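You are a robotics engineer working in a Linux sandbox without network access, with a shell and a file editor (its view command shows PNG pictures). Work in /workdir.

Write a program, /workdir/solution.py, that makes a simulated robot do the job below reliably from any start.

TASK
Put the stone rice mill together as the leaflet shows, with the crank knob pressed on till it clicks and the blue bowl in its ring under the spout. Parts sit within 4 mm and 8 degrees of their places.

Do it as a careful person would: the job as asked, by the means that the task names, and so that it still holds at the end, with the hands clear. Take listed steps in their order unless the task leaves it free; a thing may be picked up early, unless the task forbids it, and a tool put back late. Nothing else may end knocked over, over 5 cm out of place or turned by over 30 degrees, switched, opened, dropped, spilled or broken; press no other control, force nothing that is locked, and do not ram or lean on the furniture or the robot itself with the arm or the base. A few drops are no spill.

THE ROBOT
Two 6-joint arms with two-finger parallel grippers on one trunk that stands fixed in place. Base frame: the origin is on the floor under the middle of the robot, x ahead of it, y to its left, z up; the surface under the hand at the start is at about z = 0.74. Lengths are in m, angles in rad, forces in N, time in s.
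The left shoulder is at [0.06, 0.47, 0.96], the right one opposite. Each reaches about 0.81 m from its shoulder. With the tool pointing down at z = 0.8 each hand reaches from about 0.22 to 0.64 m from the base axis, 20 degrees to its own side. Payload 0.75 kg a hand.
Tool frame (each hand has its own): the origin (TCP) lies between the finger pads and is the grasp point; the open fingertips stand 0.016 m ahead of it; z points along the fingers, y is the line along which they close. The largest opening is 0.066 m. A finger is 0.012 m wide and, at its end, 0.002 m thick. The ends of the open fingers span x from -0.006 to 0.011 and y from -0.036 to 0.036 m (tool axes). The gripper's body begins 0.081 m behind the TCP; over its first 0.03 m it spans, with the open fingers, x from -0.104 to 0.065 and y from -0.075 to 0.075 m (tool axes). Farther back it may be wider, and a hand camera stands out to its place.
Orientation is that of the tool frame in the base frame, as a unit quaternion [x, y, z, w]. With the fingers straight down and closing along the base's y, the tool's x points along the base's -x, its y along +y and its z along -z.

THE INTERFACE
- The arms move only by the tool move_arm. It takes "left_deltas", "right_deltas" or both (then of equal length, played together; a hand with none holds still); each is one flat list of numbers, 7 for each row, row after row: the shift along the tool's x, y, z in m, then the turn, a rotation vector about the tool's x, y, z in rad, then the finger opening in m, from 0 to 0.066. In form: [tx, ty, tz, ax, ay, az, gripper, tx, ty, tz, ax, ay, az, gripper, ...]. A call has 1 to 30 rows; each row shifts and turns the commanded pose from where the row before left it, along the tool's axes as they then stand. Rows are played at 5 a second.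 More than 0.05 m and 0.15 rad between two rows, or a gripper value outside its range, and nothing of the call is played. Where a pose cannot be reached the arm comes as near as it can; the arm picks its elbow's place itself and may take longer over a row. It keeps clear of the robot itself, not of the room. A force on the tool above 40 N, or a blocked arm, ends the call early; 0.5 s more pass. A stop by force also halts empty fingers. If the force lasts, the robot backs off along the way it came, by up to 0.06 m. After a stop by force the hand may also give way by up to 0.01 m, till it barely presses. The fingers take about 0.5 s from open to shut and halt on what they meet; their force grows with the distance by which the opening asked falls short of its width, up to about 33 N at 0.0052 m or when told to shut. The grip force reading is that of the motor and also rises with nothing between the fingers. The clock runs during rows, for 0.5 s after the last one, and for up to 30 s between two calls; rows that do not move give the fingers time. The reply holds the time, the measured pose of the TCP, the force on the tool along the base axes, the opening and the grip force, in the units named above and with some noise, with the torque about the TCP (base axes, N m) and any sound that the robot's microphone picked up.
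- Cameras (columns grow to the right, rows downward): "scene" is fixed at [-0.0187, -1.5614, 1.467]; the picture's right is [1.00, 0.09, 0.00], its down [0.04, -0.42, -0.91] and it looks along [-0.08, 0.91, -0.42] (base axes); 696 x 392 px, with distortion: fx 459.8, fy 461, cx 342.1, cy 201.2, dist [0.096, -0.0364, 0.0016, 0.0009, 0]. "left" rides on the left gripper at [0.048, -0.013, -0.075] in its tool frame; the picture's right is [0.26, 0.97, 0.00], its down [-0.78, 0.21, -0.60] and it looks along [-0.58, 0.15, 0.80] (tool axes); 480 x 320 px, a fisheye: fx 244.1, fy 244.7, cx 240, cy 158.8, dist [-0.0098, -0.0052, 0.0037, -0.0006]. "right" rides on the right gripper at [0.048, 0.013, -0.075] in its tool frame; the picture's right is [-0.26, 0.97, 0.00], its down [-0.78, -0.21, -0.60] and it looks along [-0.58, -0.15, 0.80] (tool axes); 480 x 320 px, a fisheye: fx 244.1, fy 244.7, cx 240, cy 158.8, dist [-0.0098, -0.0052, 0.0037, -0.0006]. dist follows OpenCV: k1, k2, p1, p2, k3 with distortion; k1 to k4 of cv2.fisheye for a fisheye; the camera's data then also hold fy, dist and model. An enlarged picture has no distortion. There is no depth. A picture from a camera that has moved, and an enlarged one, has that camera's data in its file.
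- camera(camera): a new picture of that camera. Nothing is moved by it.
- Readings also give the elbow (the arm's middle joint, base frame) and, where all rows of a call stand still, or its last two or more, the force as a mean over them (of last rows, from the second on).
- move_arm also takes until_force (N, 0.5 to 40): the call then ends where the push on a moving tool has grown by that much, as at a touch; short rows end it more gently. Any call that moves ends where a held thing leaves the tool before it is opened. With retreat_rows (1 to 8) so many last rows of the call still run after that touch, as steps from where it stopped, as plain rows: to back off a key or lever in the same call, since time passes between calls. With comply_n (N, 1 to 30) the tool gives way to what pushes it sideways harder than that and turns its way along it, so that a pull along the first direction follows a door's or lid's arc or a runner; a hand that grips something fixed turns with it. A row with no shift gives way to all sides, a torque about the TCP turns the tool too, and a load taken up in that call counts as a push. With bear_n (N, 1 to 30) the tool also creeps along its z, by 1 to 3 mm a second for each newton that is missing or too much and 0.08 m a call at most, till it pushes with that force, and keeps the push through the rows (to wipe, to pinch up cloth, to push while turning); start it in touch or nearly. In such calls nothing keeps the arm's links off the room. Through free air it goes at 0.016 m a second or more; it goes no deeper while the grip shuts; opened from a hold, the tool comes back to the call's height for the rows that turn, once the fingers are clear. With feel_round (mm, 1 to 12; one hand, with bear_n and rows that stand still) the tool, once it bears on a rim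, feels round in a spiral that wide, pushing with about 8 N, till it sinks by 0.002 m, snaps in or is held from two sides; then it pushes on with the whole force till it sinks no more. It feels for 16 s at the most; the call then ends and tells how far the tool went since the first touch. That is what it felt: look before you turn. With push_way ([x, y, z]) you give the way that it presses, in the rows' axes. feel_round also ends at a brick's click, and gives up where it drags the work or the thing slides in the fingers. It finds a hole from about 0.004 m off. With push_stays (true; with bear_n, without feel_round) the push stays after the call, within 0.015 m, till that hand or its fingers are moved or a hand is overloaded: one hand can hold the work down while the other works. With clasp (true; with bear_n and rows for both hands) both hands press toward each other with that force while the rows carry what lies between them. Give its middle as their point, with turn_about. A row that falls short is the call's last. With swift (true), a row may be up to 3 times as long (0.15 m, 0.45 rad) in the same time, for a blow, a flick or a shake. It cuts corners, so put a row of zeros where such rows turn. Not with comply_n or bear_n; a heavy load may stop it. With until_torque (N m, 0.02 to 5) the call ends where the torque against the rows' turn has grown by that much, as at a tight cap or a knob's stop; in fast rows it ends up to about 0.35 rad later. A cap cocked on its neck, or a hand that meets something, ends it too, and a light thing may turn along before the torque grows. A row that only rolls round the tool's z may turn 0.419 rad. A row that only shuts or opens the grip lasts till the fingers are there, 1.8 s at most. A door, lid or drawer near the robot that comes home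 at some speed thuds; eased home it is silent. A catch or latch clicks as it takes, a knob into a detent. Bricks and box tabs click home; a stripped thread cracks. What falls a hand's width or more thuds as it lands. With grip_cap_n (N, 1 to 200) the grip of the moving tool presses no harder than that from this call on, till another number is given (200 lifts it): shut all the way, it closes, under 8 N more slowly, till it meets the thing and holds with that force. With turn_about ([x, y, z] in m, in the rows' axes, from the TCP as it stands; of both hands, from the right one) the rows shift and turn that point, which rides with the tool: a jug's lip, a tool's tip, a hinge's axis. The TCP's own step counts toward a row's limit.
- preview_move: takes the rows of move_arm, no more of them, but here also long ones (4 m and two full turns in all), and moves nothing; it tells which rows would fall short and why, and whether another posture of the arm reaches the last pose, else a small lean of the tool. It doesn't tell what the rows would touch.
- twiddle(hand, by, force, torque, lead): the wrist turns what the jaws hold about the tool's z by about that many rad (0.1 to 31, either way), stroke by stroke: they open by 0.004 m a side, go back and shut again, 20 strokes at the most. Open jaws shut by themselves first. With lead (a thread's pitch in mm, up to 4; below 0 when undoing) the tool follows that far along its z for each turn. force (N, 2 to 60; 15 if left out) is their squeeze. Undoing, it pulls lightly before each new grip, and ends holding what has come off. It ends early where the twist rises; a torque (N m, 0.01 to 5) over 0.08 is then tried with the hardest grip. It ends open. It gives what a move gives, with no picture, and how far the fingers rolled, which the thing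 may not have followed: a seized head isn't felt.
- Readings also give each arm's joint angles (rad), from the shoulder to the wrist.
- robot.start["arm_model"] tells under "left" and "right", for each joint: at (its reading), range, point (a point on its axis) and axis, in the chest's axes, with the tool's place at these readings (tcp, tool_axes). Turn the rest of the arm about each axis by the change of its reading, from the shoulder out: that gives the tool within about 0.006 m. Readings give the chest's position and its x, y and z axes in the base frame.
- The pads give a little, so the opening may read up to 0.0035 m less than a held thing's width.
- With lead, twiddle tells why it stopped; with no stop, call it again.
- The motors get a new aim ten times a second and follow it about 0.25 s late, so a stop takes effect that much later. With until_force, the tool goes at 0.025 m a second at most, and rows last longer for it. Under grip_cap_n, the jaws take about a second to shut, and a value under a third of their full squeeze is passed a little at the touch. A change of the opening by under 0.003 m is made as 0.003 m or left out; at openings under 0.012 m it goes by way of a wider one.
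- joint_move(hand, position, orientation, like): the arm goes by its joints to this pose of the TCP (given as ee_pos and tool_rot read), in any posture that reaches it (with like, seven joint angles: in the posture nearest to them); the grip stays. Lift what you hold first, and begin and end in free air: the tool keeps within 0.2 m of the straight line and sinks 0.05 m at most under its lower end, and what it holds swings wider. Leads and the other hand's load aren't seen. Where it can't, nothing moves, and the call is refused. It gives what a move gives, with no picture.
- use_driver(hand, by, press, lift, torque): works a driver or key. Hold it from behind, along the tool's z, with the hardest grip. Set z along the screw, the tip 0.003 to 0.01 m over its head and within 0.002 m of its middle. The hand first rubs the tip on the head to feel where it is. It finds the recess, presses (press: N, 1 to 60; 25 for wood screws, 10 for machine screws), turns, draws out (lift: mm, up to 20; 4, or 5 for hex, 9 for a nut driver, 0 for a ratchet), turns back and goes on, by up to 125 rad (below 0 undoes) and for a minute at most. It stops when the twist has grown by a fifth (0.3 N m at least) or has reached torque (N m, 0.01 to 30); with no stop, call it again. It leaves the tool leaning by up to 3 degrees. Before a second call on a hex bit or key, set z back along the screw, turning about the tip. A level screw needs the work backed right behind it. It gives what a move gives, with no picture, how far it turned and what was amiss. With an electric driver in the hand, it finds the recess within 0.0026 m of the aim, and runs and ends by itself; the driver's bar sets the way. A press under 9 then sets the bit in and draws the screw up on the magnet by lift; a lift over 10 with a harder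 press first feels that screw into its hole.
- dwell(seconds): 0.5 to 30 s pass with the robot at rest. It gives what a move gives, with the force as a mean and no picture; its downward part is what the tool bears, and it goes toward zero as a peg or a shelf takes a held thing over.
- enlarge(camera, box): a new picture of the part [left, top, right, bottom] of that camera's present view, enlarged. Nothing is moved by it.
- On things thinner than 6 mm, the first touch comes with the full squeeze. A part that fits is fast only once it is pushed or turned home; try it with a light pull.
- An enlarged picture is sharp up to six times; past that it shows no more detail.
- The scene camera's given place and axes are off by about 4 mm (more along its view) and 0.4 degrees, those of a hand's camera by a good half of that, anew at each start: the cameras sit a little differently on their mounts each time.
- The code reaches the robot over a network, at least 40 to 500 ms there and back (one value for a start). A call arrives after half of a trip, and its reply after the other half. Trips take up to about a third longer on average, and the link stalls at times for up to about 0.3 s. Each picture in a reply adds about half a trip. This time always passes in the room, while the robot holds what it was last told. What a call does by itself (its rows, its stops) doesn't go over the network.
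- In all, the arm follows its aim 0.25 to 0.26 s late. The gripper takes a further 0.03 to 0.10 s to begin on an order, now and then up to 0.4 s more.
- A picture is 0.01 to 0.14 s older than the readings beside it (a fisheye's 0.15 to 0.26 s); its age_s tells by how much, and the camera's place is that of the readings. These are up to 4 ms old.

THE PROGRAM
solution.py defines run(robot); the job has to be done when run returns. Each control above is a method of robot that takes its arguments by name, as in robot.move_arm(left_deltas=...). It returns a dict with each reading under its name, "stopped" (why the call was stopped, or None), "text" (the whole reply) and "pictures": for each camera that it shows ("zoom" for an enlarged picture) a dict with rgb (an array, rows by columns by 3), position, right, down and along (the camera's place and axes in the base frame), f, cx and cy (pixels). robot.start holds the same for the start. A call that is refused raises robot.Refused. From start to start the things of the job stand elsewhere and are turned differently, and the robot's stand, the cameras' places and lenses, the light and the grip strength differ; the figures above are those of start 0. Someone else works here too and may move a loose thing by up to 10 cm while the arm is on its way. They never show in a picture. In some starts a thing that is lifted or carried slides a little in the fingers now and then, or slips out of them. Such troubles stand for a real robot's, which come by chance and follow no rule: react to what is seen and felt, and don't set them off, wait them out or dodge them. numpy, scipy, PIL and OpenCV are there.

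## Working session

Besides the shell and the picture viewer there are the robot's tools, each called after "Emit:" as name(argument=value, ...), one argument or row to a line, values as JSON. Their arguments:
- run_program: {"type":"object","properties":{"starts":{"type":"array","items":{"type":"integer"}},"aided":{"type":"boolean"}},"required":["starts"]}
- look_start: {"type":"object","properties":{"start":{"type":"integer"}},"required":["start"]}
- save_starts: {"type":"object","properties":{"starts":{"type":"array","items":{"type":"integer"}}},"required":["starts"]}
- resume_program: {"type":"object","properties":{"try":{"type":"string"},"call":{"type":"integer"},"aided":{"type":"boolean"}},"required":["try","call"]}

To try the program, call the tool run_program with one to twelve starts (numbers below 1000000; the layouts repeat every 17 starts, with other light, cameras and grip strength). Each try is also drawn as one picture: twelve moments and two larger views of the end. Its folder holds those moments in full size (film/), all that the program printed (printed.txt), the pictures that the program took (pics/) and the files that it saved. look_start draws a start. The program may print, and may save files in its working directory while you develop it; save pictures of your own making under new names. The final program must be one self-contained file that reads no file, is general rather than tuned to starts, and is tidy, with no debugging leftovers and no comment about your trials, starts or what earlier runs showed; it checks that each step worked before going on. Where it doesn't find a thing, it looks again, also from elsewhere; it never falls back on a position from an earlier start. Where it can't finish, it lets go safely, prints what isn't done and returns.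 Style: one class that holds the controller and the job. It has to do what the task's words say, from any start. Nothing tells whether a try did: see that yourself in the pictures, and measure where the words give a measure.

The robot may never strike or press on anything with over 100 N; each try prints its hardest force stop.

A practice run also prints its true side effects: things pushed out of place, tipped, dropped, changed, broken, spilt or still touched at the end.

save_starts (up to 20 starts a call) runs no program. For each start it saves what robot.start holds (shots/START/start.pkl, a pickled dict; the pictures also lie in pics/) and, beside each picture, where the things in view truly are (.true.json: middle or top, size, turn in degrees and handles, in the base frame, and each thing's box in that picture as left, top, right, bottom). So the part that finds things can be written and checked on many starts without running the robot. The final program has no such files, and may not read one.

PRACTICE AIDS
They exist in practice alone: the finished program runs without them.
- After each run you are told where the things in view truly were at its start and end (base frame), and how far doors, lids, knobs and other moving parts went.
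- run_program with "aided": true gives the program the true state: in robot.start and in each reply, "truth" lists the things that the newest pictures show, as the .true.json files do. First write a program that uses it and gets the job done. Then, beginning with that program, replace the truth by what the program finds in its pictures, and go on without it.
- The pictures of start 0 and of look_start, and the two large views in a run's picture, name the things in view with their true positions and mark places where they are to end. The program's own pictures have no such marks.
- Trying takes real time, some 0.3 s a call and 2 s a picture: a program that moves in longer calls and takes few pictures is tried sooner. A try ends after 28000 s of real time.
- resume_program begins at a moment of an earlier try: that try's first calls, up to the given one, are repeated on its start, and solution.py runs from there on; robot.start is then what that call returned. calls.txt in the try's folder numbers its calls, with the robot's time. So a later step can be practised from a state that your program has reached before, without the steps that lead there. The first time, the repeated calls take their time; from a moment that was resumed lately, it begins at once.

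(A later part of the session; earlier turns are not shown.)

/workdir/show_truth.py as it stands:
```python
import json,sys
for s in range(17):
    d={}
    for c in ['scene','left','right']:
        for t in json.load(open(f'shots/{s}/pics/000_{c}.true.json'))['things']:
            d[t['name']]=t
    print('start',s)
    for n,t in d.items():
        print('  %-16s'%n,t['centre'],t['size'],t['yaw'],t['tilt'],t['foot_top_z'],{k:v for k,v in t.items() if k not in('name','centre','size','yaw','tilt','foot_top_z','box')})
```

Emit:
run_program(
  starts=[0],
)

```text
start 0: the program ran to its end; ended at 3 s after 6 calls; force stops 0; side effects: none; picture: runs/002_start0/film.png
truly, at the start (base frame, m): mill base middle [0.482, -0.097, 0.808], turned -89.0 degrees; pivot peg middle [0.476, -0.524, 0.748], turned -7.0 degrees; bronze bush middle [0.401, -0.327, 0.761], turned -45.0 degrees; top stone middle [0.43, 0.173, 0.782], turned 87.0 degrees; crank pin middle [0.274, -0.318, 0.797], turned 160.0 degrees; crank grip middle [0.323, 0.091, 0.779], turned -126.0 degrees; rice hopper middle [0.516, -0.376, 0.785], turned 49.0 degrees; small blue bowl middle [0.304, -0.102, 0.773], turned -178.0 degrees; crank knob middle [0.311, 0.319, 0.762], turned 133.0 degrees; mill board middle [0.441, -0.071, 0.753], turned -89.0 degrees
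truly, at the end (base frame, m): mill base middle [0.482, -0.097, 0.808], turned -89.0 degrees; pivot peg middle [0.476, -0.524, 0.748], turned -7.0 degrees; bronze bush middle [0.401, -0.327, 0.761], turned -45.0 degrees; top stone middle [0.43, 0.173, 0.782], turned 87.0 degrees; crank pin middle [0.274, -0.318, 0.797], turned 160.0 degrees; crank grip middle [0.323, 0.091, 0.779], turned -126.0 degrees; rice hopper middle [0.516, -0.376, 0.785], turned 49.0 degrees; small blue bowl middle [0.304, -0.102, 0.773], turned -178.0 degrees; crank knob middle [0.311, 0.319, 0.762], turned 133.0 degrees; mill board middle [0.441, -0.071, 0.753], turned -89.0 degrees
['Refused', 'start']
3.32 times; it has an f, cx and cy of its own
{'position': array([-0.0187, -1.5614,  1.467 ]), 'right': array([0.9963, 0.0863, 0.    ]), 'down': array([ 0.036 , -0.4159, -0.9087]), 'along': array([-0.0784,  0.9053, -0.4175]), 'f': 1525.3, 'cx': -483.5, 'cy': 296.3, 'age_s': 0.118, 'rgb': (390, 696, 3)}
2.63 times; it has an f, cx and cy of its own
{'position': array([-0.0187, -1.5614,  1.467 ]), 'right': array([0.9963, 0.0863, 0.    ]), 'down': array([ 0.036 , -0.4159, -0.9087]), 'along': array([-0.0784,  0.9053, -0.4175]), 'f': 1208.1, 'cx': -157.8, 'cy': 107.5, 'age_s': 0.076, 'rgb': (390, 696, 3)}
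2.05 times; it has an f, cx and cy of its own
{'position': array([ 2.4040e-01, -1.0000e-04,  1.1158e+00]), 'right': array([-0.2514,  0.9677,  0.0172]), 'down': array([0.7802, 0.1921, 0.5953]), 'along': array([ 0.5728,  0.1631, -0.8033]), 'f': 500.5, 'cx': 261.9, 'cy': -18.9, 'age_s': 0.2, 'rgb': (480, 480, 3)}
2.51 times; it has an f, cx and cy of its own
{'position': array([ 2.4040e-01, -1.0000e-04,  1.1157e+00]), 'right': array([-0.2514,  0.9677,  0.0169]), 'down': array([0.7802, 0.1922, 0.5953]), 'along': array([ 0.5729,  0.1629, -0.8033]), 'f': 611.6, 'cx': 453.9, 'cy': 268.2, 'age_s': 0.192, 'rgb': (480, 480, 3)}
2.17 times; it has an f, cx and cy of its own
{'position': array([ 2.4040e-01, -1.0000e-04,  1.1157e+00]), 'right': array([-0.2514,  0.9677,  0.017 ]), 'down': array([0.7802, 0.1922, 0.5953]), 'along': array([ 0.5728,  0.163 , -0.8033]), 'f': 530.7, 'cx': -22.1, 'cy': 386.9, 'age_s': 0.194, 'rgb': (480, 480, 3)}
2.27 times; it has an f, cx and cy of its own
{'position': array([ 0.2653, -0.2662,  1.1727]), 'right': array([ 0.2549,  0.9669, -0.0102]), 'down': array([ 0.7811, -0.1996,  0.5917]), 'along': array([ 0.5701, -0.1588, -0.8061]), 'f': 554.0, 'cx': 268.9, 'cy': 406.1, 'age_s': 0.251, 'rgb': (480, 480, 3)}
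```

```bash
cd /workdir; ls -R runs; cat runs/002_start0/calls.txt; cd runs/002_start0; python3 -c "
from PIL import Image
W=Image.new('RGB',(1440,480*2))
import glob
for i in range(2): W.paste(Image.open(glob.glob(f'**/z{i}.png',recursive=True)[0]),(720*i,0))
for i in range(2,5): W.paste(Image.open(glob.glob(f'**/z{i}.png',recursive=True)[0]),(480*(i-2),480))
W.save('/tmp/a.png')"
```

```text
runs:
002_start0

runs/002_start0:
calls.txt
film
film.png
pics
printed.txt
solution.py
z0.png
z1.png
z2.png
z3.png
z4.png
z5.png

runs/002_start0/film:
00_0s.png
01_0s.png
02_0s.png
03_0s.png
04_0s.png
05_0s.png
06_3s.png
07_3s.png
08_3s.png
09_3s.png
10_3s.png
11_3s.png

runs/002_start0/pics:
000_left.json
000_left.png
000_right.json
000_right.png
000_scene.json
000_scene.png
001_zoom.json
001_zoom.png
002_zoom.json
002_zoom.png
003_zoom.json
003_zoom.png
004_zoom.json
004_zoom.png
005_zoom.json
005_zoom.png
006_zoom.json
006_zoom.png
1 0.1 s enlarge
2 0.7 s enlarge
3 1.2 s enlarge
4 1.7 s enlarge
5 2.2 s enlarge
6 2.9 s enlarge
```

View /tmp/a.png

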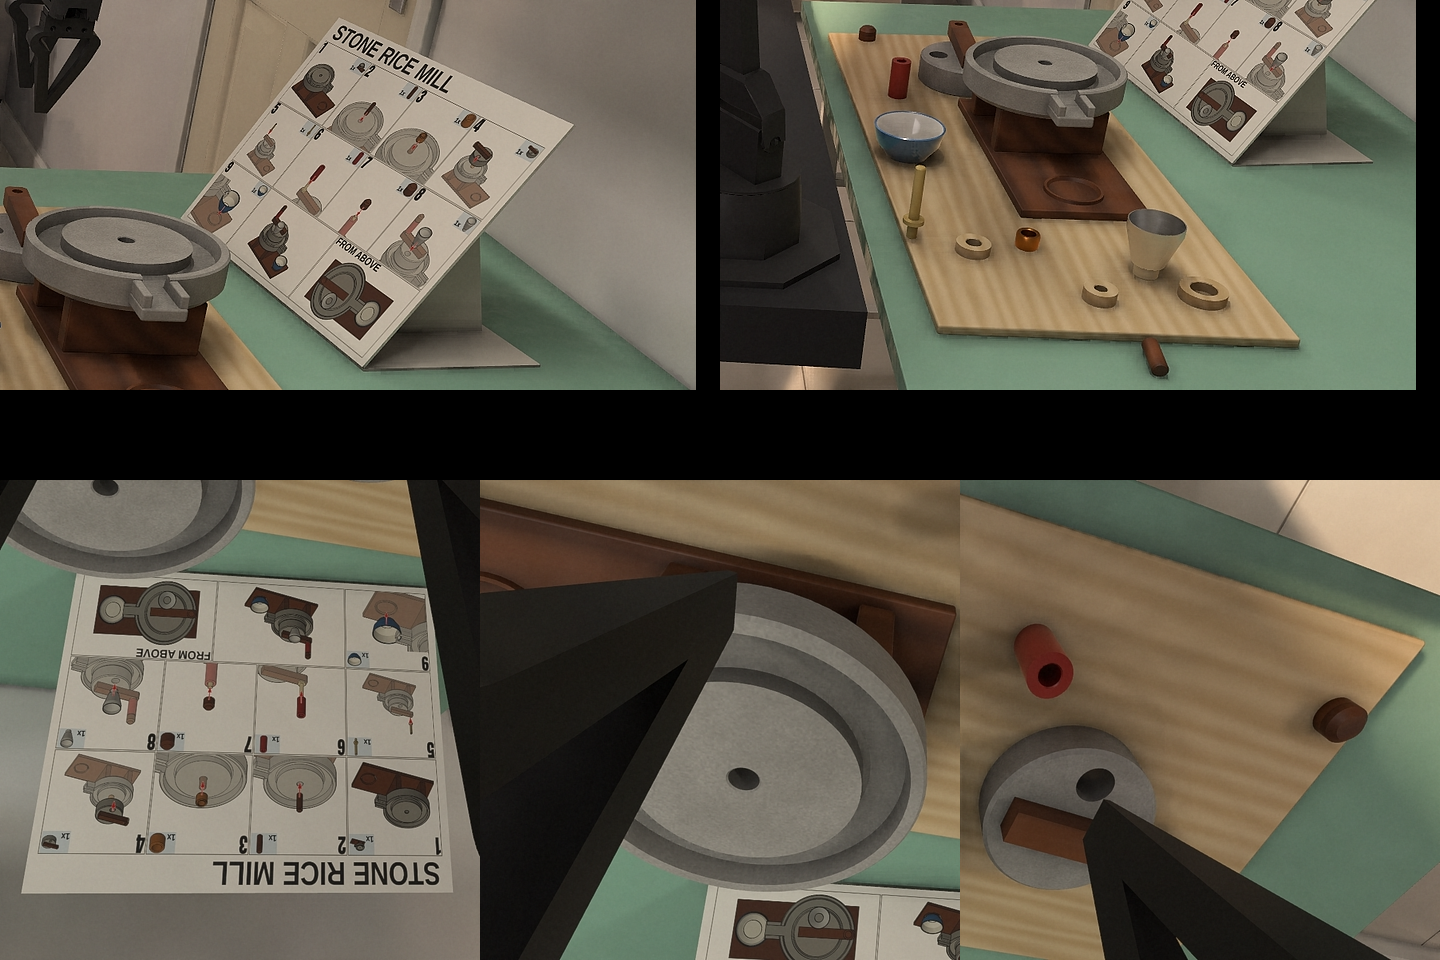

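View /workdir/runs/002_start0/film.png

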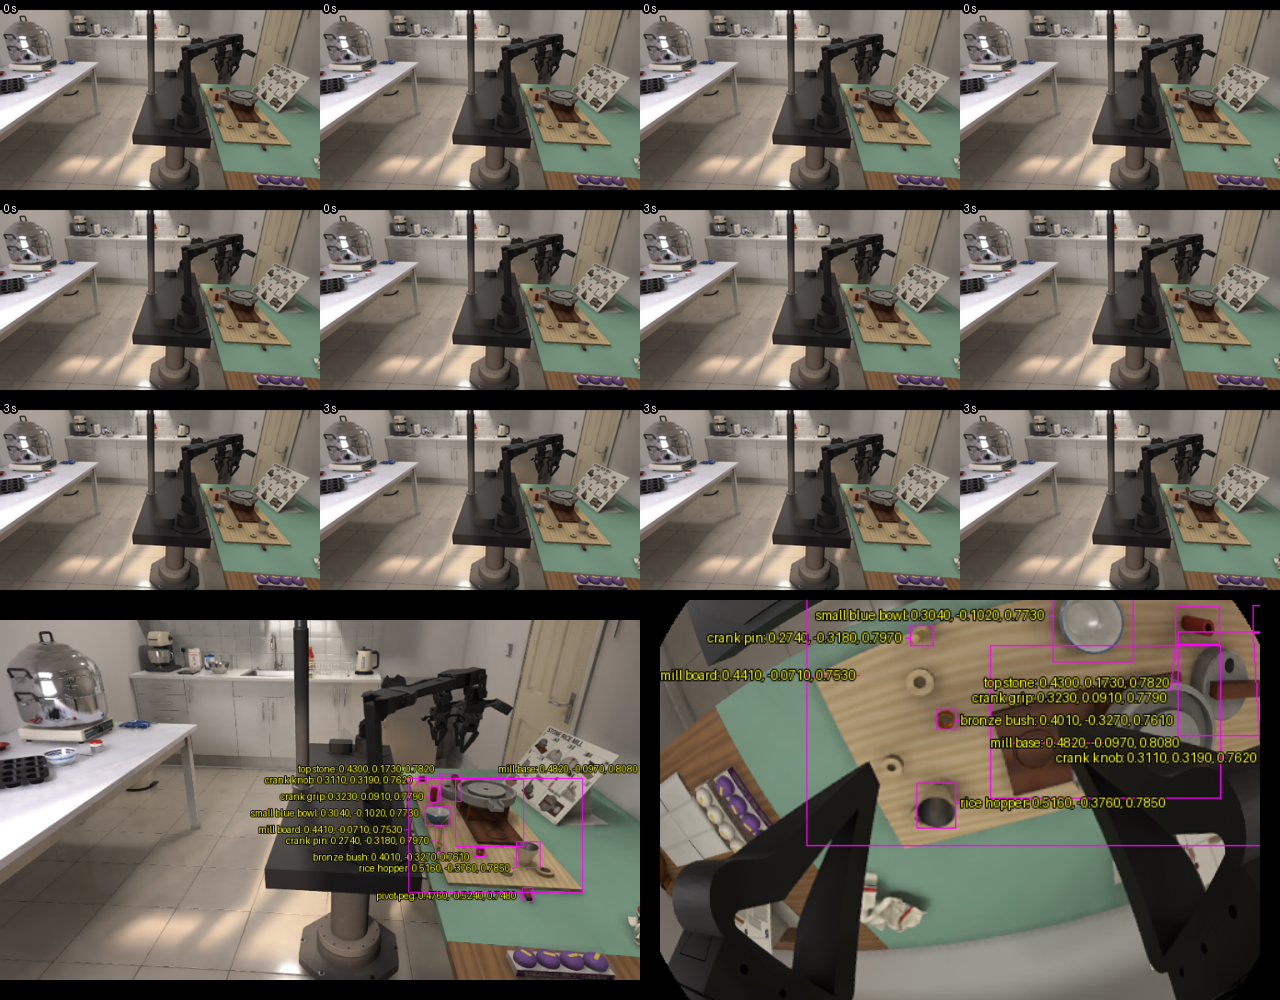

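```bash
cd /workdir; cat > solution.py <<'E'
import numpy as np
from PIL import Image
def run(robot):
    n=0
    for y in (212,244,276):
        for x in (150,190,230,268):
            r=robot.enlarge(camera='left',box=[x-4,y-4,x+46,y+42])
            p=r['pictures']['zoom']
            Image.fromarray(p['rgb'][::-1,::-1]).save(f'z{n}.png');n+=1
    for b in ([440,160,520,205],[470,165,570,220],[440,195,520,260],[520,230,620,310],[490,205,580,255]):
        r=robot.enlarge(camera='scene',box=b)
        Image.fromarray(r['pictures']['zoom']['rgb']).save(f'z{n}.png');n+=1
E
```

```text
(no output)
```

Emit:
run_program(
  starts=[0],
)

```text
start 0: the program ran to its end; ended at 9 s after 17 calls; force stops 0; side effects: none; picture: runs/003_start0/film.png
truly, at the start (base frame, m): mill base middle [0.482, -0.097, 0.808], turned -89.0 degrees; pivot peg middle [0.476, -0.524, 0.748], turned -7.0 degrees; bronze bush middle [0.401, -0.327, 0.761], turned -45.0 degrees; top stone middle [0.43, 0.173, 0.782], turned 87.0 degrees; crank pin middle [0.274, -0.318, 0.797], turned 160.0 degrees; crank grip middle [0.323, 0.091, 0.779], turned -126.0 degrees; rice hopper middle [0.516, -0.376, 0.785], turned 49.0 degrees; small blue bowl middle [0.304, -0.102, 0.773], turned -178.0 degrees; crank knob middle [0.311, 0.319, 0.762], turned 133.0 degrees; mill board middle [0.441, -0.071, 0.753], turned -89.0 degrees
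truly, at the end (base frame, m): mill base middle [0.482, -0.097, 0.808], turned -89.0 degrees; pivot peg middle [0.476, -0.524, 0.748], turned -7.0 degrees; bronze bush middle [0.401, -0.327, 0.761], turned -45.0 degrees; top stone middle [0.43, 0.173, 0.782], turned 87.0 degrees; crank pin middle [0.274, -0.318, 0.797], turned 160.0 degrees; crank grip middle [0.323, 0.091, 0.779], turned -126.0 degrees; rice hopper middle [0.516, -0.376, 0.785], turned 49.0 degrees; small blue bowl middle [0.304, -0.102, 0.773], turned -178.0 degrees; crank knob middle [0.311, 0.319, 0.762], turned 133.0 degrees; mill board middle [0.441, -0.071, 0.753], turned -89.0 degrees
```

```bash
cd /workdir/runs/003_start0; python3 -c "
from PIL import Image
W=Image.new('RGB',(480*4,480*3))
for i in range(12): W.paste(Image.open(f'z{11-i}.png'),(480*(i%4),480*(i//4)))
W.save('/tmp/a.png')
W=Image.new('RGB',(696*2,390*3))
for i in range(5): W.paste(Image.open(f'z{12+i}.png'),(696*(i%2),390*(i//2)))
W.save('/tmp/b.png')
"
```

```text
(no output)
```

View /tmp/a.png

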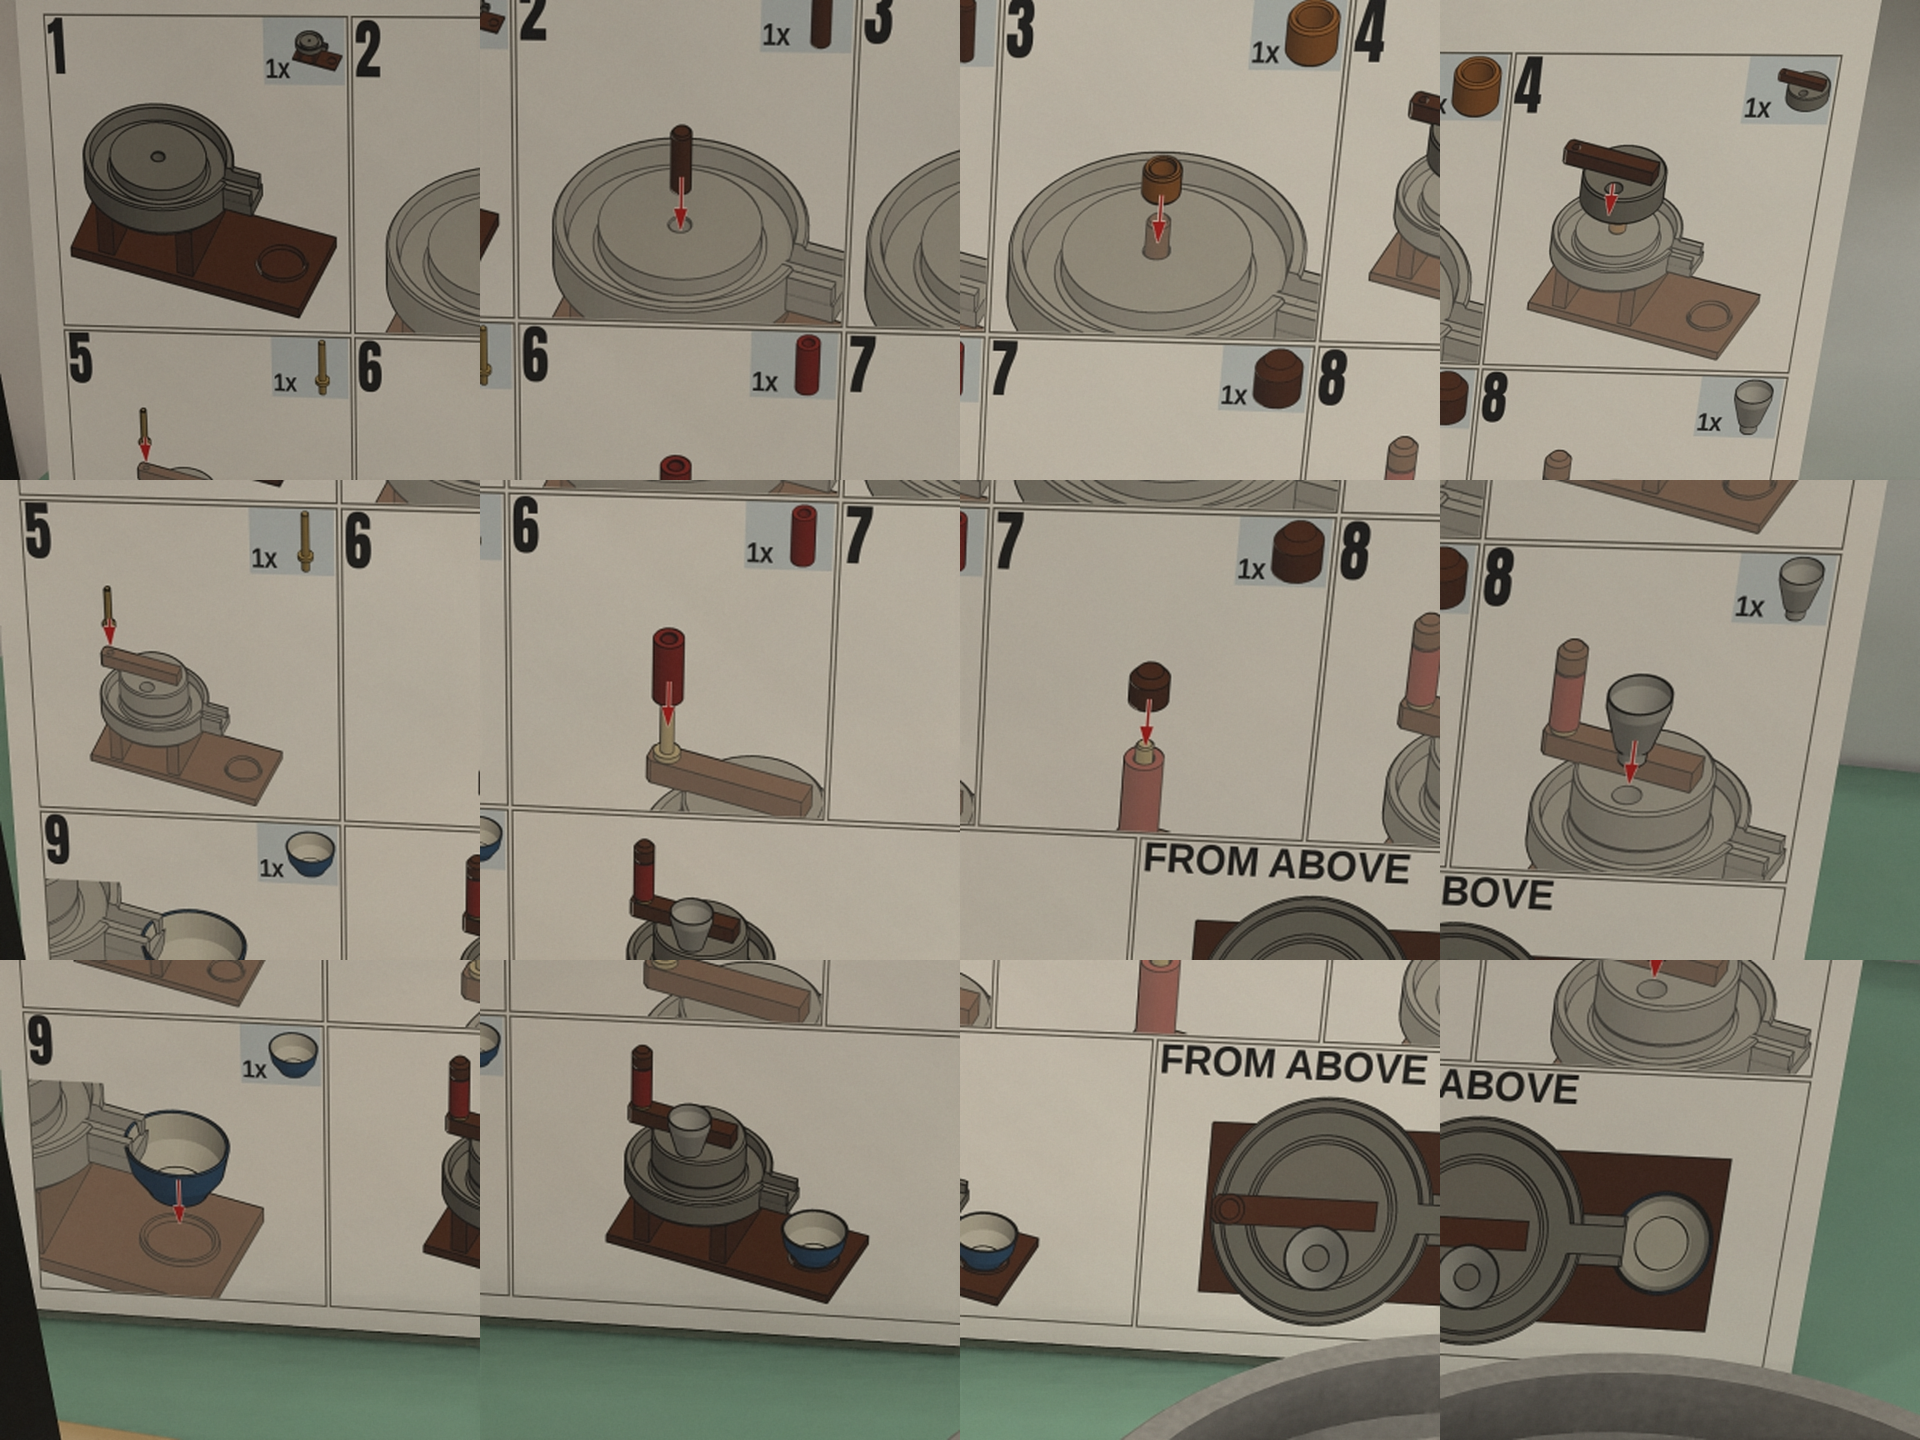

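View /tmp/b.png

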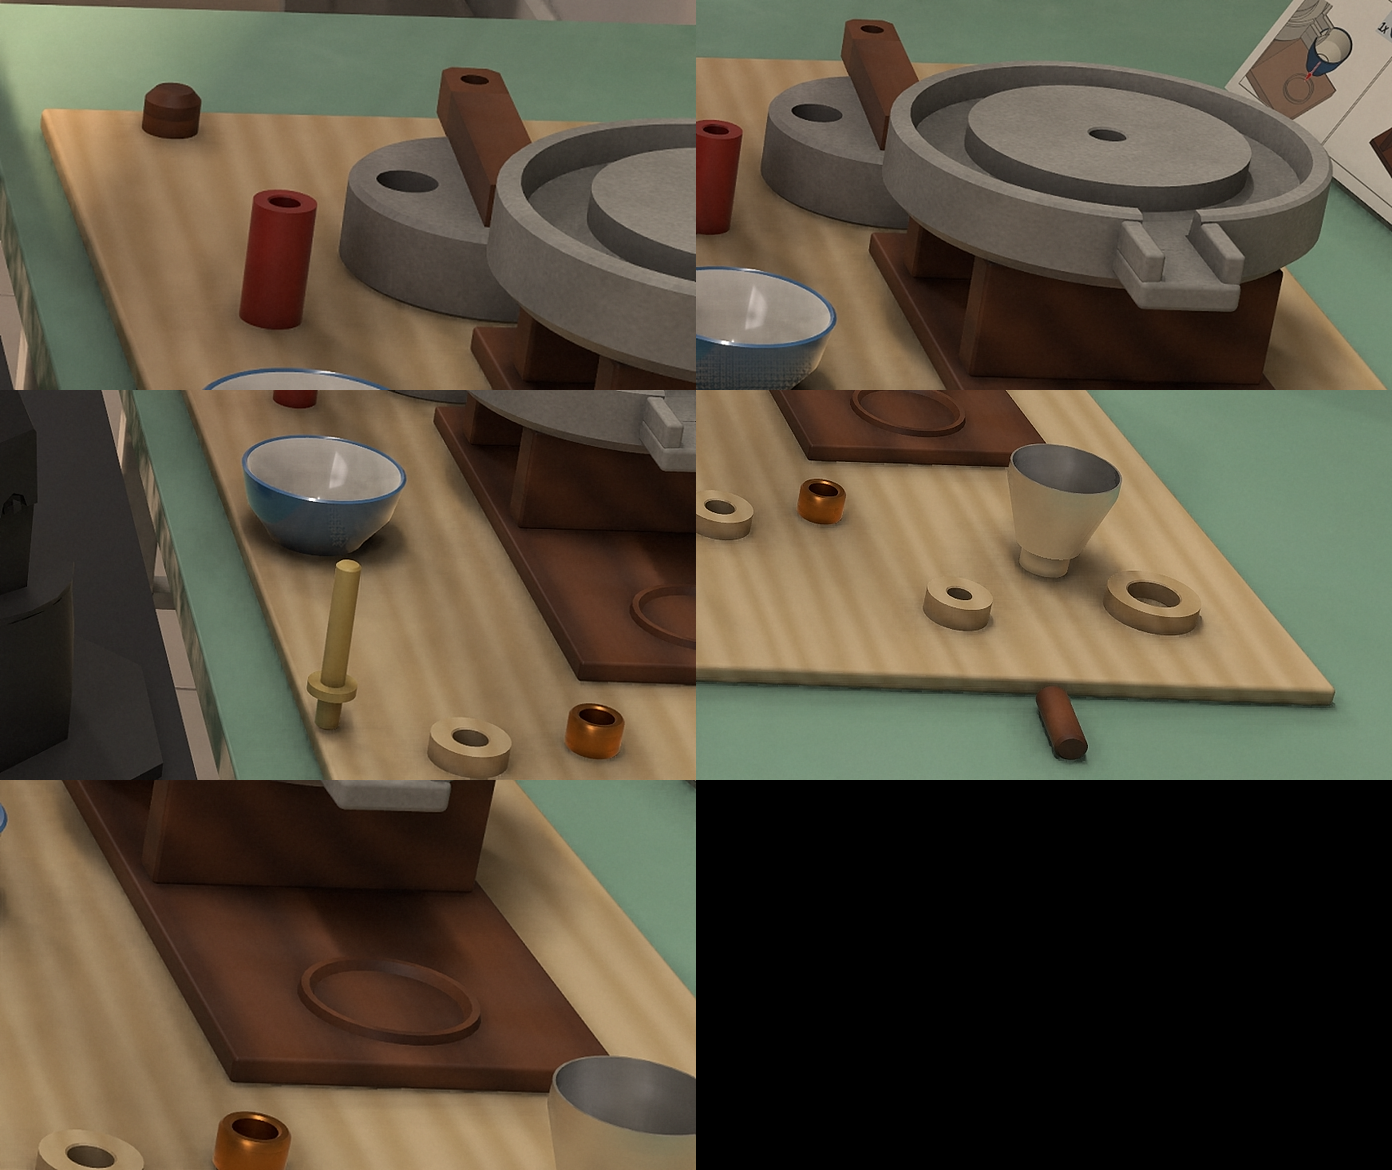

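```bash
cd /workdir
cat > solution.py <<'E'
import numpy as np, time
from PIL import Image
def run(robot):
    def show(r,t0):
        print('wall %.2f'%(time.time()-t0), list(r.get('pictures',{}).keys()), r['stopped'])
        print(r['text'])
    t0=time.time(); r=robot.move_arm(right_deltas=[0,0,0.02,0,0,0,0.066]*5); show(r,t0)
    print(r.keys())
    t0=time.time(); r=robot.move_arm(right_deltas=[0,0,0.0,0,0,0,0.03]*2); show(r,t0)
    t0=time.time(); r=robot.dwell(seconds=0.5); show(r,t0)
    t0=time.time(); r=robot.camera(camera='right'); show(r,t0)
    t0=time.time(); r=robot.enlarge(camera='right',box=[140,60,340,260]); show(r,t0)
    t0=time.time(); r=robot.preview_move(right_deltas=[-0.5,0.3,0.0,0,0,0,0.03]); show(r,t0); print(r.keys())
    t0=time.time(); r=robot.joint_move(hand='right',position=[0.4,-0.3,1.0],orientation=[0,1,0,0]); show(r,t0)
    for i in range(6):
        t0=time.time(); r=robot.move_arm(right_deltas=[0.001,0,0.0,0,0,0,0.03]); print(time.time()-t0, r['right_ee_pos'], r['right_tool_rot'], r['time'])
    print(r.get('truth'))
E
```

```text
(no output)
```

Emit:
run_program(
  starts=[0],
  aided=true,
)

```text
start 0: the program ran to its end; ended at 12 s after 13 calls; force stops 0; side effects: none; picture: runs/004_start0/film.png
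truly, at the start (base frame, m): mill base middle [0.482, -0.097, 0.808], turned -89.0 degrees; pivot peg middle [0.476, -0.524, 0.748], turned -7.0 degrees; bronze bush middle [0.401, -0.327, 0.761], turned -45.0 degrees; top stone middle [0.43, 0.173, 0.782], turned 87.0 degrees; crank pin middle [0.274, -0.318, 0.797], turned 160.0 degrees; crank grip middle [0.323, 0.091, 0.779], turned -126.0 degrees; rice hopper middle [0.516, -0.376, 0.785], turned 49.0 degrees; small blue bowl middle [0.304, -0.102, 0.773], turned -178.0 degrees; crank knob middle [0.311, 0.319, 0.762], turned 133.0 degrees; mill board middle [0.441, -0.071, 0.753], turned -89.0 degrees
truly, at the end (base frame, m): mill base middle [0.482, -0.097, 0.808], turned -89.0 degrees; pivot peg middle [0.476, -0.524, 0.748], turned -7.0 degrees; bronze bush middle [0.401, -0.327, 0.761], turned -45.0 degrees; top stone middle [0.43, 0.173, 0.782], turned 87.0 degrees; crank pin middle [0.274, -0.318, 0.797], turned 160.0 degrees; crank grip middle [0.323, 0.091, 0.779], turned -126.0 degrees; rice hopper middle [0.516, -0.376, 0.785], turned 49.0 degrees; small blue bowl middle [0.304, -0.102, 0.773], turned -178.0 degrees; crank knob middle [0.311, 0.319, 0.762], turned 133.0 degrees; mill board middle [0.441, -0.071, 0.753], turned -89.0 degrees
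2.8]
left_moment: [0.16, -0.02, 0.02]
left_gripper_width: 0.066
left_finger_force: 0.0
left_joint angles: [1.108, 0.623, 0.0, 0.712, 0.0, 1.826, 1.103]
left_elbow: [0.1599, 0.2701, 1.169]
right_ee_pos: [0.3969, -0.3017, 0.9939]
right_tool_rot: [0.001, 1.0, -0.003, -0.005]
right_ft_force: [-8.7, -5.4, -4.6]
right_moment: [0.08, -0.28, -0.03]
right_gripper_width: 0.0299
right_finger_force: 0.0
right_joint angles: [0.463, 0.086, 0.0, 1.688, 0.002, 1.381, 0.464]
right_elbow: [0.1359, -0.4321, 1.2541]
chest position: [0.0001, 0.0001, 0.9601]
chest axes: [[1.0, 0.0, 0.0], [0.0, 1.0, 0.0], [0.0, 0.0, 1.0]]
0.3230316638946533 [0.3973, -0.3015, 0.9942] [0.001, 1.0, -0.003, -0.005] 7.1
0.20687413215637207 [0.3973, -0.3013, 0.9942] [0.0, 1.0, -0.003, -0.005] 8.0
0.20539522171020508 [0.3967, -0.3007, 0.9941] [0.0, 1.0, -0.003, -0.005] 8.9
0.19951987266540527 [0.3964, -0.3009, 0.9936] [0.0, 1.0, -0.003, -0.006] 9.9
0.19877982139587402 [0.3958, -0.3011, 0.993] [0.0, 1.0, -0.004, -0.007] 10.8
0.187514066696167 [0.3952, -0.3006, 0.9924] [0.0, 1.0, -0.004, -0.008] 11.7
[{'name': 'mill base', 'centre': [0.482, -0.097, 0.808], 'size': [0.325, 0.2, 0.112], 'yaw': -89.0, 'tilt': 0, 'foot_top_z': [0.752, 0.864]}, {'name': 'pivot peg', 'centre': [0.476, -0.524, 0.748], 'size': [0.016, 0.016, 0.046], 'yaw': -7.0, 'tilt': 90, 'foot_top_z': [0.737, 0.759]}, {'name': 'bronze bush', 'centre': [0.401, -0.327, 0.761], 'size': [0.025, 0.025, 0.018], 'yaw': -45.0, 'tilt': 0, 'foot_top_z': [0.752, 0.77]}, {'name': 'top stone', 'centre': [0.43, 0.173, 0.782], 'size': [0.163, 0.128, 0.06], 'yaw': 87.0, 'tilt': 0, 'foot_top_z': [0.752, 0.812]}, {'name': 'crank pin', 'centre': [0.274, -0.318, 0.797], 'size': [0.024, 0.024, 0.091], 'yaw': 160.0, 'tilt': 0, 'foot_top_z': [0.752, 0.843]}, {'name': 'crank grip',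 'centre': [0.323, 0.091, 0.779], 'size': [0.026, 0.026, 0.055], 'yaw': -126.0, 'tilt': 0, 'foot_top_z': [0.752, 0.807]}, {'name': 'rice hopper', 'centre': [0.516, -0.376, 0.785], 'size': [0.058, 0.058, 0.066], 'yaw': 49.0, 'tilt': 0, 'foot_top_z': [0.752, 0.818]}, {'name': 'small blue bowl', 'centre': [0.304, -0.102, 0.773], 'size': [0.09, 0.09, 0.043], 'yaw': -178.0, 'tilt': 0, 'foot_top_z': [0.752, 0.795]}, {'name': 'crank knob', 'centre': [0.311, 0.319, 0.762], 'size': [0.027, 0.027, 0.021], 'yaw': 133.0, 'tilt': 0, 'foot_top_z': [0.752, 0.773]}, {'name': 'mill board', 'centre': [0.441, -0.071, 0.753], 'size': [0.84, 0.36, 0.026], 'yaw': -89.0, 'tilt': 0, 'foot_top_z': [0.74, 0.766]}]
```

```bash
cd /workdir/runs/004*; cat calls.txt; ls pics
```

```text
1 1.6 s move_arm
2 3.0 s move_arm
3 4.2 s dwell
4 4.4 s camera
5 4.7 s enlarge
6 5.0 s preview_move
7 6.2 s joint_move
8 7.1 s move_arm
9 8.0 s move_arm
10 8.9 s move_arm
11 9.9 s move_arm
12 10.8 s move_arm
13 11.7 s move_arm
000_left.json
000_left.png
000_right.json
000_right.png
000_scene.json
000_scene.png
004_right.json
004_right.png
005_zoom.json
005_zoom.png
```

```bash
cd /workdir/runs/004*; grep -v "^left_\|^chest" printed.txt | cut -c1-400 | head -90
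```

```text
wall 0.37 [] None
time: 1.6
right_ee_pos: [0.3111, -0.2796, 1.0008]
right_tool_rot: [-0.001, 1.0, -0.003, -0.003]
right_ft_force: [1.9, 0.4, 4.2]
right_moment: [-0.22, 0.14, 0.01]
right_gripper_width: 0.066
right_finger_force: 0.0
right_joint angles: [0.649, -0.119, 0.0, 1.906, 0.0, 1.363, 0.648]
right_elbow: [0.079, -0.4558, 1.2651]
right joints allow a turn about the tool's z of: [2.269, -3.665]
dict_keys(['stopped', 'text', 'time', 'left_ee_pos', 'left_tool_rot', 'left_ft_force', 'left_moment', 'left_gripper_width', 'left_finger_force', 'left_joint angles', 'left_elbow', 'right_ee_pos', 'right_tool_rot', 'right_ft_force', 'right_moment', 'right_gripper_width', 'right_finger_force', 'right_joint angles', 'right_elbow', "right joints allow a turn about the tool's z of", 'chest position', '
wall 0.26 [] None
time: 3.0
right_ee_pos: [0.3109, -0.2797, 0.999]
right_tool_rot: [-0.001, 1.0, -0.003, -0.003]
right_ft_force: [2.8, 1.3, 4.4]
right_mean force: [2.35, 1.62, 4.62]
right_moment: [-0.25, 0.19, 0.0]
right_gripper_width: 0.0299
right_finger_force: 0.1
right_joint angles: [0.649, -0.117, 0.0, 1.911, 0.0, 1.356, 0.648]
right_elbow: [0.079, -0.4558, 1.2651]
right joints allow a turn about the tool's z of: [2.269, -3.665]
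wall 0.23 [] None
time: 4.2
right_ee_pos: [0.3108, -0.2797, 0.9988]
right_tool_rot: [-0.001, 1.0, -0.003, -0.003]
right_ft_force: [2.4, 2.2, 3.7]
right_mean force: [2.73, 1.83, 3.98]
right_moment: [-0.26, 0.15, -0.01]
right_gripper_width: 0.0299
right_finger_force: 0.1
right_joint angles: [0.649, -0.117, 0.0, 1.913, 0.0, 1.356, 0.648]
right_elbow: [0.079, -0.4558, 1.2651]
wall 0.48 ['right'] None
taken
wall 0.48 ['zoom'] None
2.11 times; it has an f, cx and cy of its own
wall 0.13 [] None
right hand would fall short: row 1 (row 1: the arm is stretched; short by 0.341 m and 0.0 rad; no clear posture reaches the last pose from here)
dict_keys(['stopped', 'text', 'right hand would fall short', 'truth', 'pictures'])
wall 0.28 [] None
time: 6.2
right_ee_pos: [0.3969, -0.3017, 0.9939]
right_tool_rot: [0.001, 1.0, -0.003, -0.005]
right_ft_force: [-8.7, -5.4, -4.6]
right_moment: [0.08, -0.28, -0.03]
right_gripper_width: 0.0299
right_finger_force: 0.0
right_joint angles: [0.463, 0.086, 0.0, 1.688, 0.002, 1.381, 0.464]
right_elbow: [0.1359, -0.4321, 1.2541]
0.3230316638946533 [0.3973, -0.3015, 0.9942] [0.001, 1.0, -0.003, -0.005] 7.1
0.20687413215637207 [0.3973, -0.3013, 0.9942] [0.0, 1.0, -0.003, -0.005] 8.0
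0.20539522171020508 [0.3967, -0.3007, 0.9941] [0.0, 1.0, -0.003, -0.005] 8.9
0.19951987266540527 [0.3964, -0.3009, 0.9936] [0.0, 1.0, -0.003, -0.006] 9.9
0.19877982139587402 [0.3958, -0.3011, 0.993] [0.0, 1.0, -0.004, -0.007] 10.8
0.187514066696167 [0.3952, -0.3006, 0.9924] [0.0, 1.0, -0.004, -0.008] 11.7
[{'name': 'mill base', 'centre': [0.482, -0.097, 0.808], 'size': [0.325, 0.2, 0.112], 'yaw': -89.0, 'tilt': 0, 'foot_top_z': [0.752, 0.864]}, {'name': 'pivot peg', 'centre': [0.476, -0.524, 0.748], 'size': [0.016, 0.016, 0.046], 'yaw': -7.0, 'tilt': 90, 'foot_top_z': [0.737, 0.759]}, {'name': 'bronze bush', 'centre': [0.401, -0.327, 0.761], 'size': [0.025, 0.025, 0.018], 'yaw': -45.0, 'tilt': 0, '
```

View /workdir/runs/004_start0/pics/004_right.png

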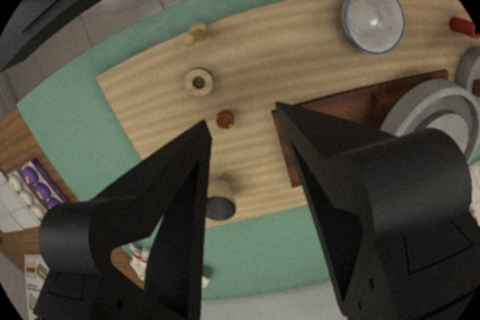

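```bash
cd /workdir; cat > kin0.py <<'E'
import pickle,numpy as np
from scipy.spatial.transform import Rotation as Ro
np.set_printoptions(precision=4,suppress=True,linewidth=160)
for s in (0,1,5,11):
  d=pickle.load(open(f'shots/{s}/start.pkl','rb'))
  print(s,d['chest position'],d['chest axes'],d['left_ee_pos'],d['right_ee_pos'])
  for h in ('left','right'):
    m=d['arm_model'][h]
    P=np.array(m['point']);A=np.array(m['axis']);q=np.array(m['at']);tcp=np.array(m['tcp']);R=np.array(m['tool_axes']).T
    for i in range(7):
        if i==2: continue
        r=Ro.from_rotvec(-q[i]*A[i]/np.linalg.norm(A[i])).as_matrix()
        P[i+1:]=(P[i+1:]-P[i])@r.T+P[i];A[i+1:]=A[i+1:]@r.T;tcp=r@(tcp-P[i])+P[i];R=r@R
    if s in(0,): print(h);print(np.c_[P,A]);print(tcp);print(R)
    else: print(P[1],tcp)
    pic=d['pictures'][h]
    Rt=Ro.from_quat(d[h+'_tool_rot']).as_matrix()
    print('cam',Rt.T@(pic['position']-d[h+'_ee_pos']),Rt.T@pic['right'],Rt.T@pic['along'],pic['f'],pic['fy'],pic['cx'],pic['cy'],pic['dist'])
E
python3 kin0.py; python3 -c "
import pickle
for s in range(17):
    d=pickle.load(open(f'/workdir/shots/{s}/start.pkl','rb'));p=d['pictures']['scene'];print(s,p['position'],p['f'],d['chest position'],d['left_ee_pos'],d['right_ee_pos'])"
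```

```text
0 [0.0001, 0.0001, 0.9601] [[1.0, 0.0, 0.0], [0.0, 1.0, 0.0], [0.0, 0.0, 1.0]] [0.2882, 0.0123, 1.0399] [0.311, -0.2798, 1.0974]
left
[[ 0.06    0.47   -0.0481  0.      0.     -1.    ]
 [ 0.06    0.47    0.     -0.0001  1.      0.    ]
 [ 0.06    0.47    0.      0.      0.      0.    ]
 [ 0.1196  0.47    0.3    -0.0001  1.     -0.    ]
 [ 0.1195  0.4699  0.5    -0.0002  0.     -1.    ]
 [ 0.1195  0.4699  0.6    -0.0001  1.     -0.    ]
 [ 0.1195  0.47    0.7048 -0.0002 -0.     -1.    ]]
[0.1195 0.47   0.7998]
[[ 1.      0.0006 -0.0006]
 [-0.0005  1.      0.    ]
 [ 0.0006 -0.0001  1.    ]]
cam [ 0.0483 -0.0115 -0.0756] [ 0.2574  0.9663 -0.0008] [-0.5765  0.1542  0.8025] 244.1 244.7 240.0 158.8 [-0.0098 -0.0052  0.0037 -0.0006]
right
[[ 0.06   -0.47   -0.048   0.      0.      1.    ]
 [ 0.06   -0.47    0.     -0.      1.      0.    ]
 [ 0.06   -0.47    0.      0.      0.      0.    ]
 [ 0.1195 -0.47    0.3    -0.      1.     -0.    ]
 [ 0.1195 -0.47    0.5     0.0001  0.0001  1.    ]
 [ 0.1195 -0.47    0.5999 -0.      1.     -0.0001]
 [ 0.1194 -0.47    0.7047  0.      0.      1.    ]]
[ 0.1194 -0.47    0.7997]
[[ 1.     -0.0009 -0.0008]
 [ 0.0008  1.      0.    ]
 [ 0.0008 -0.      1.    ]]
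cam [ 0.0464  0.0131 -0.0747] [-0.2568  0.9664 -0.0005] [-0.5783 -0.1533  0.8013] 244.1 244.7 240.0 158.8 [-0.0098 -0.0052  0.0037 -0.0006]
1 [-0.0002, 0.0001, 0.9599] [[1.0, 0.0, 0.0], [0.0, 1.0, 0.0], [0.0, 0.0, 1.0]] [0.2874, -0.0149, 1.0174] [0.382, -0.3385, 1.0747]
[0.06 0.47 0.  ] [0.1195 0.47   0.7997]
cam [ 0.0479 -0.0112 -0.0752] [0.2564 0.9666 0.0012] [-0.5779  0.1521  0.8018] 244.1 244.7 240.0 158.8 [-0.0098 -0.0052  0.0037 -0.0006]
[ 0.06 -0.47  0.  ] [ 0.1194 -0.47    0.7998]
cam [ 0.0465  0.0127 -0.0746] [-0.2579  0.9662  0.0001] [-0.5758 -0.1537  0.8029] 244.1 244.7 240.0 158.8 [-0.0098 -0.0052  0.0037 -0.0006]
5 [-0.0001, 0.0, 0.9599] [[1.0, 0.0, 0.0], [0.0, 1.0, 0.0], [0.0, 0.0, 1.0]] [0.346, 0.0659, 1.0176] [0.339, -0.2444, 1.0995]
[0.06 0.47 0.  ] [0.1195 0.47   0.7997]
cam [ 0.0469 -0.0132 -0.0753] [0.2563 0.9666 0.0019] [-0.5766  0.1513  0.8028] 244.1 244.7 240.0 158.8 [-0.0098 -0.0052  0.0037 -0.0006]
[ 0.06 -0.47  0.  ] [ 0.1195 -0.47    0.7998]
cam [ 0.0487  0.0118 -0.0746] [-0.2552  0.9668  0.0016] [-0.5774 -0.1537  0.8018] 244.1 244.7 240.0 158.8 [-0.0098 -0.0052  0.0037 -0.0006]
11 [-0.0001, -0.0001, 0.9601] [[1.0, 0.0, 0.0], [0.0, 1.0, 0.0], [0.0, 0.0, 1.0]] [0.2874, -0.0148, 1.017] [0.3747, -0.4674, 1.0514]
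[ 0.06  0.47 -0.  ] [0.1194 0.47   0.7997]
cam [ 0.046  -0.0121 -0.0754] [ 0.2571  0.9664 -0.0002] [-0.5758  0.1534  0.8031] 244.1 244.7 240.0 158.8 [-0.0098 -0.0052  0.0037 -0.0006]
[ 0.06 -0.47  0.  ] [ 0.1194 -0.47    0.7999]
cam [ 0.0475  0.0112 -0.0746] [-0.2561  0.9666 -0.0003] [-0.5767 -0.1525  0.8025] 244.1 244.7 240.0 158.8 [-0.0098 -0.0052  0.0037 -0.0006]
0 [-0.0187 -1.5614  1.467 ] 459.8 [0.0001, 0.0001, 0.9601] [0.2882, 0.0123, 1.0399] [0.311, -0.2798, 1.0974]
1 [-0.9368  2.1807  2.1967] 423.5 [-0.0002, 0.0001, 0.9599] [0.2874, -0.0149, 1.0174] [0.382, -0.3385, 1.0747]
2 [-0.422  -1.1249  2.2207] 411.4 [-0.0, -0.0001, 0.9601] [0.2763, 0.0833, 1.0548] [0.3212, -0.1461, 1.0201]
3 [-0.6994 -1.1605  2.2296] 402.6 [0.0001, 0.0001, 0.9601] [0.2863, 0.0353, 1.066] [0.3681, -0.3253, 1.0763]
4 [-0.0035 -1.0355  2.0841] 428.8 [0.0002, 0.0, 0.9599] [0.3453, 0.0708, 1.0179] [0.3522, -0.2246, 1.0448]
5 [-0.7478 -1.1198  2.2909] 404.7 [-0.0001, 0.0, 0.9599] [0.346, 0.0659, 1.0176] [0.339, -0.2444, 1.0995]
6 [0.2354 1.8888 2.0448] 337.9 [-0.0001, -0.0001, 0.96] [0.2752, 0.0862, 1.0698] [0.3168, -0.1561, 1.0835]
7 [-1.0003 -1.4495  2.3072] 453.1 [0.0, -0.0001, 0.9601] [0.3458, 0.067, 1.0183] [0.395, -0.232, 1.0196]
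8 [0.273  1.4334 2.2978] 354.7 [-0.0, -0.0002, 0.9599] [0.2871, -0.0094, 1.0167] [0.3397, -0.315, 1.1071]
9 [-0.6209  2.      2.2374] 336.4 [-0.0, -0.0002, 0.9599] [0.3221, 0.1462, 1.0562] [0.2613, -0.1232, 1.0756]
10 [ 0.0512 -1.5591  2.189 ] 525.6 [-0.0, 0.0001, 0.96] [0.3508, 0.0218, 1.0169] [0.3603, -0.4347, 1.0795]
11 [0.0479 1.907  1.6551] 316.2 [-0.0001, -0.0001, 0.9601] [0.2874, -0.0148, 1.017] [0.3747, -0.4674, 1.0514]
12 [-0.7719 -1.2652  2.0223] 374.7 [-0.0001, -0.0002, 0.96] [0.3413, 0.089, 1.0181] [0.3369, -0.2459, 1.058]
13 [-0.5731 -1.2656  2.0918] 382.5 [0.0001, -0.0001, 0.9599] [0.3438, 0.0786, 1.0178] [0.3006, -0.186, 1.0808]
14 [-1.4048  1.9241  1.7488] 355.3 [0.0001, 0.0001, 0.96] [0.3209, 0.1478, 1.0193] [0.3532, -0.2223, 1.0638]
15 [-0.3601  2.4904  2.197 ] 400.5 [0.0001, 0.0001, 0.9601] [0.2723, 0.2271, 1.1384] [0.3471, -0.06, 1.0175]
16 [-0.7315 -1.0563  2.3422] 418.3 [0.0, -0.0, 0.96] [0.3504, 0.0383, 1.0176] [0.3645, -0.3239, 1.1205]
```

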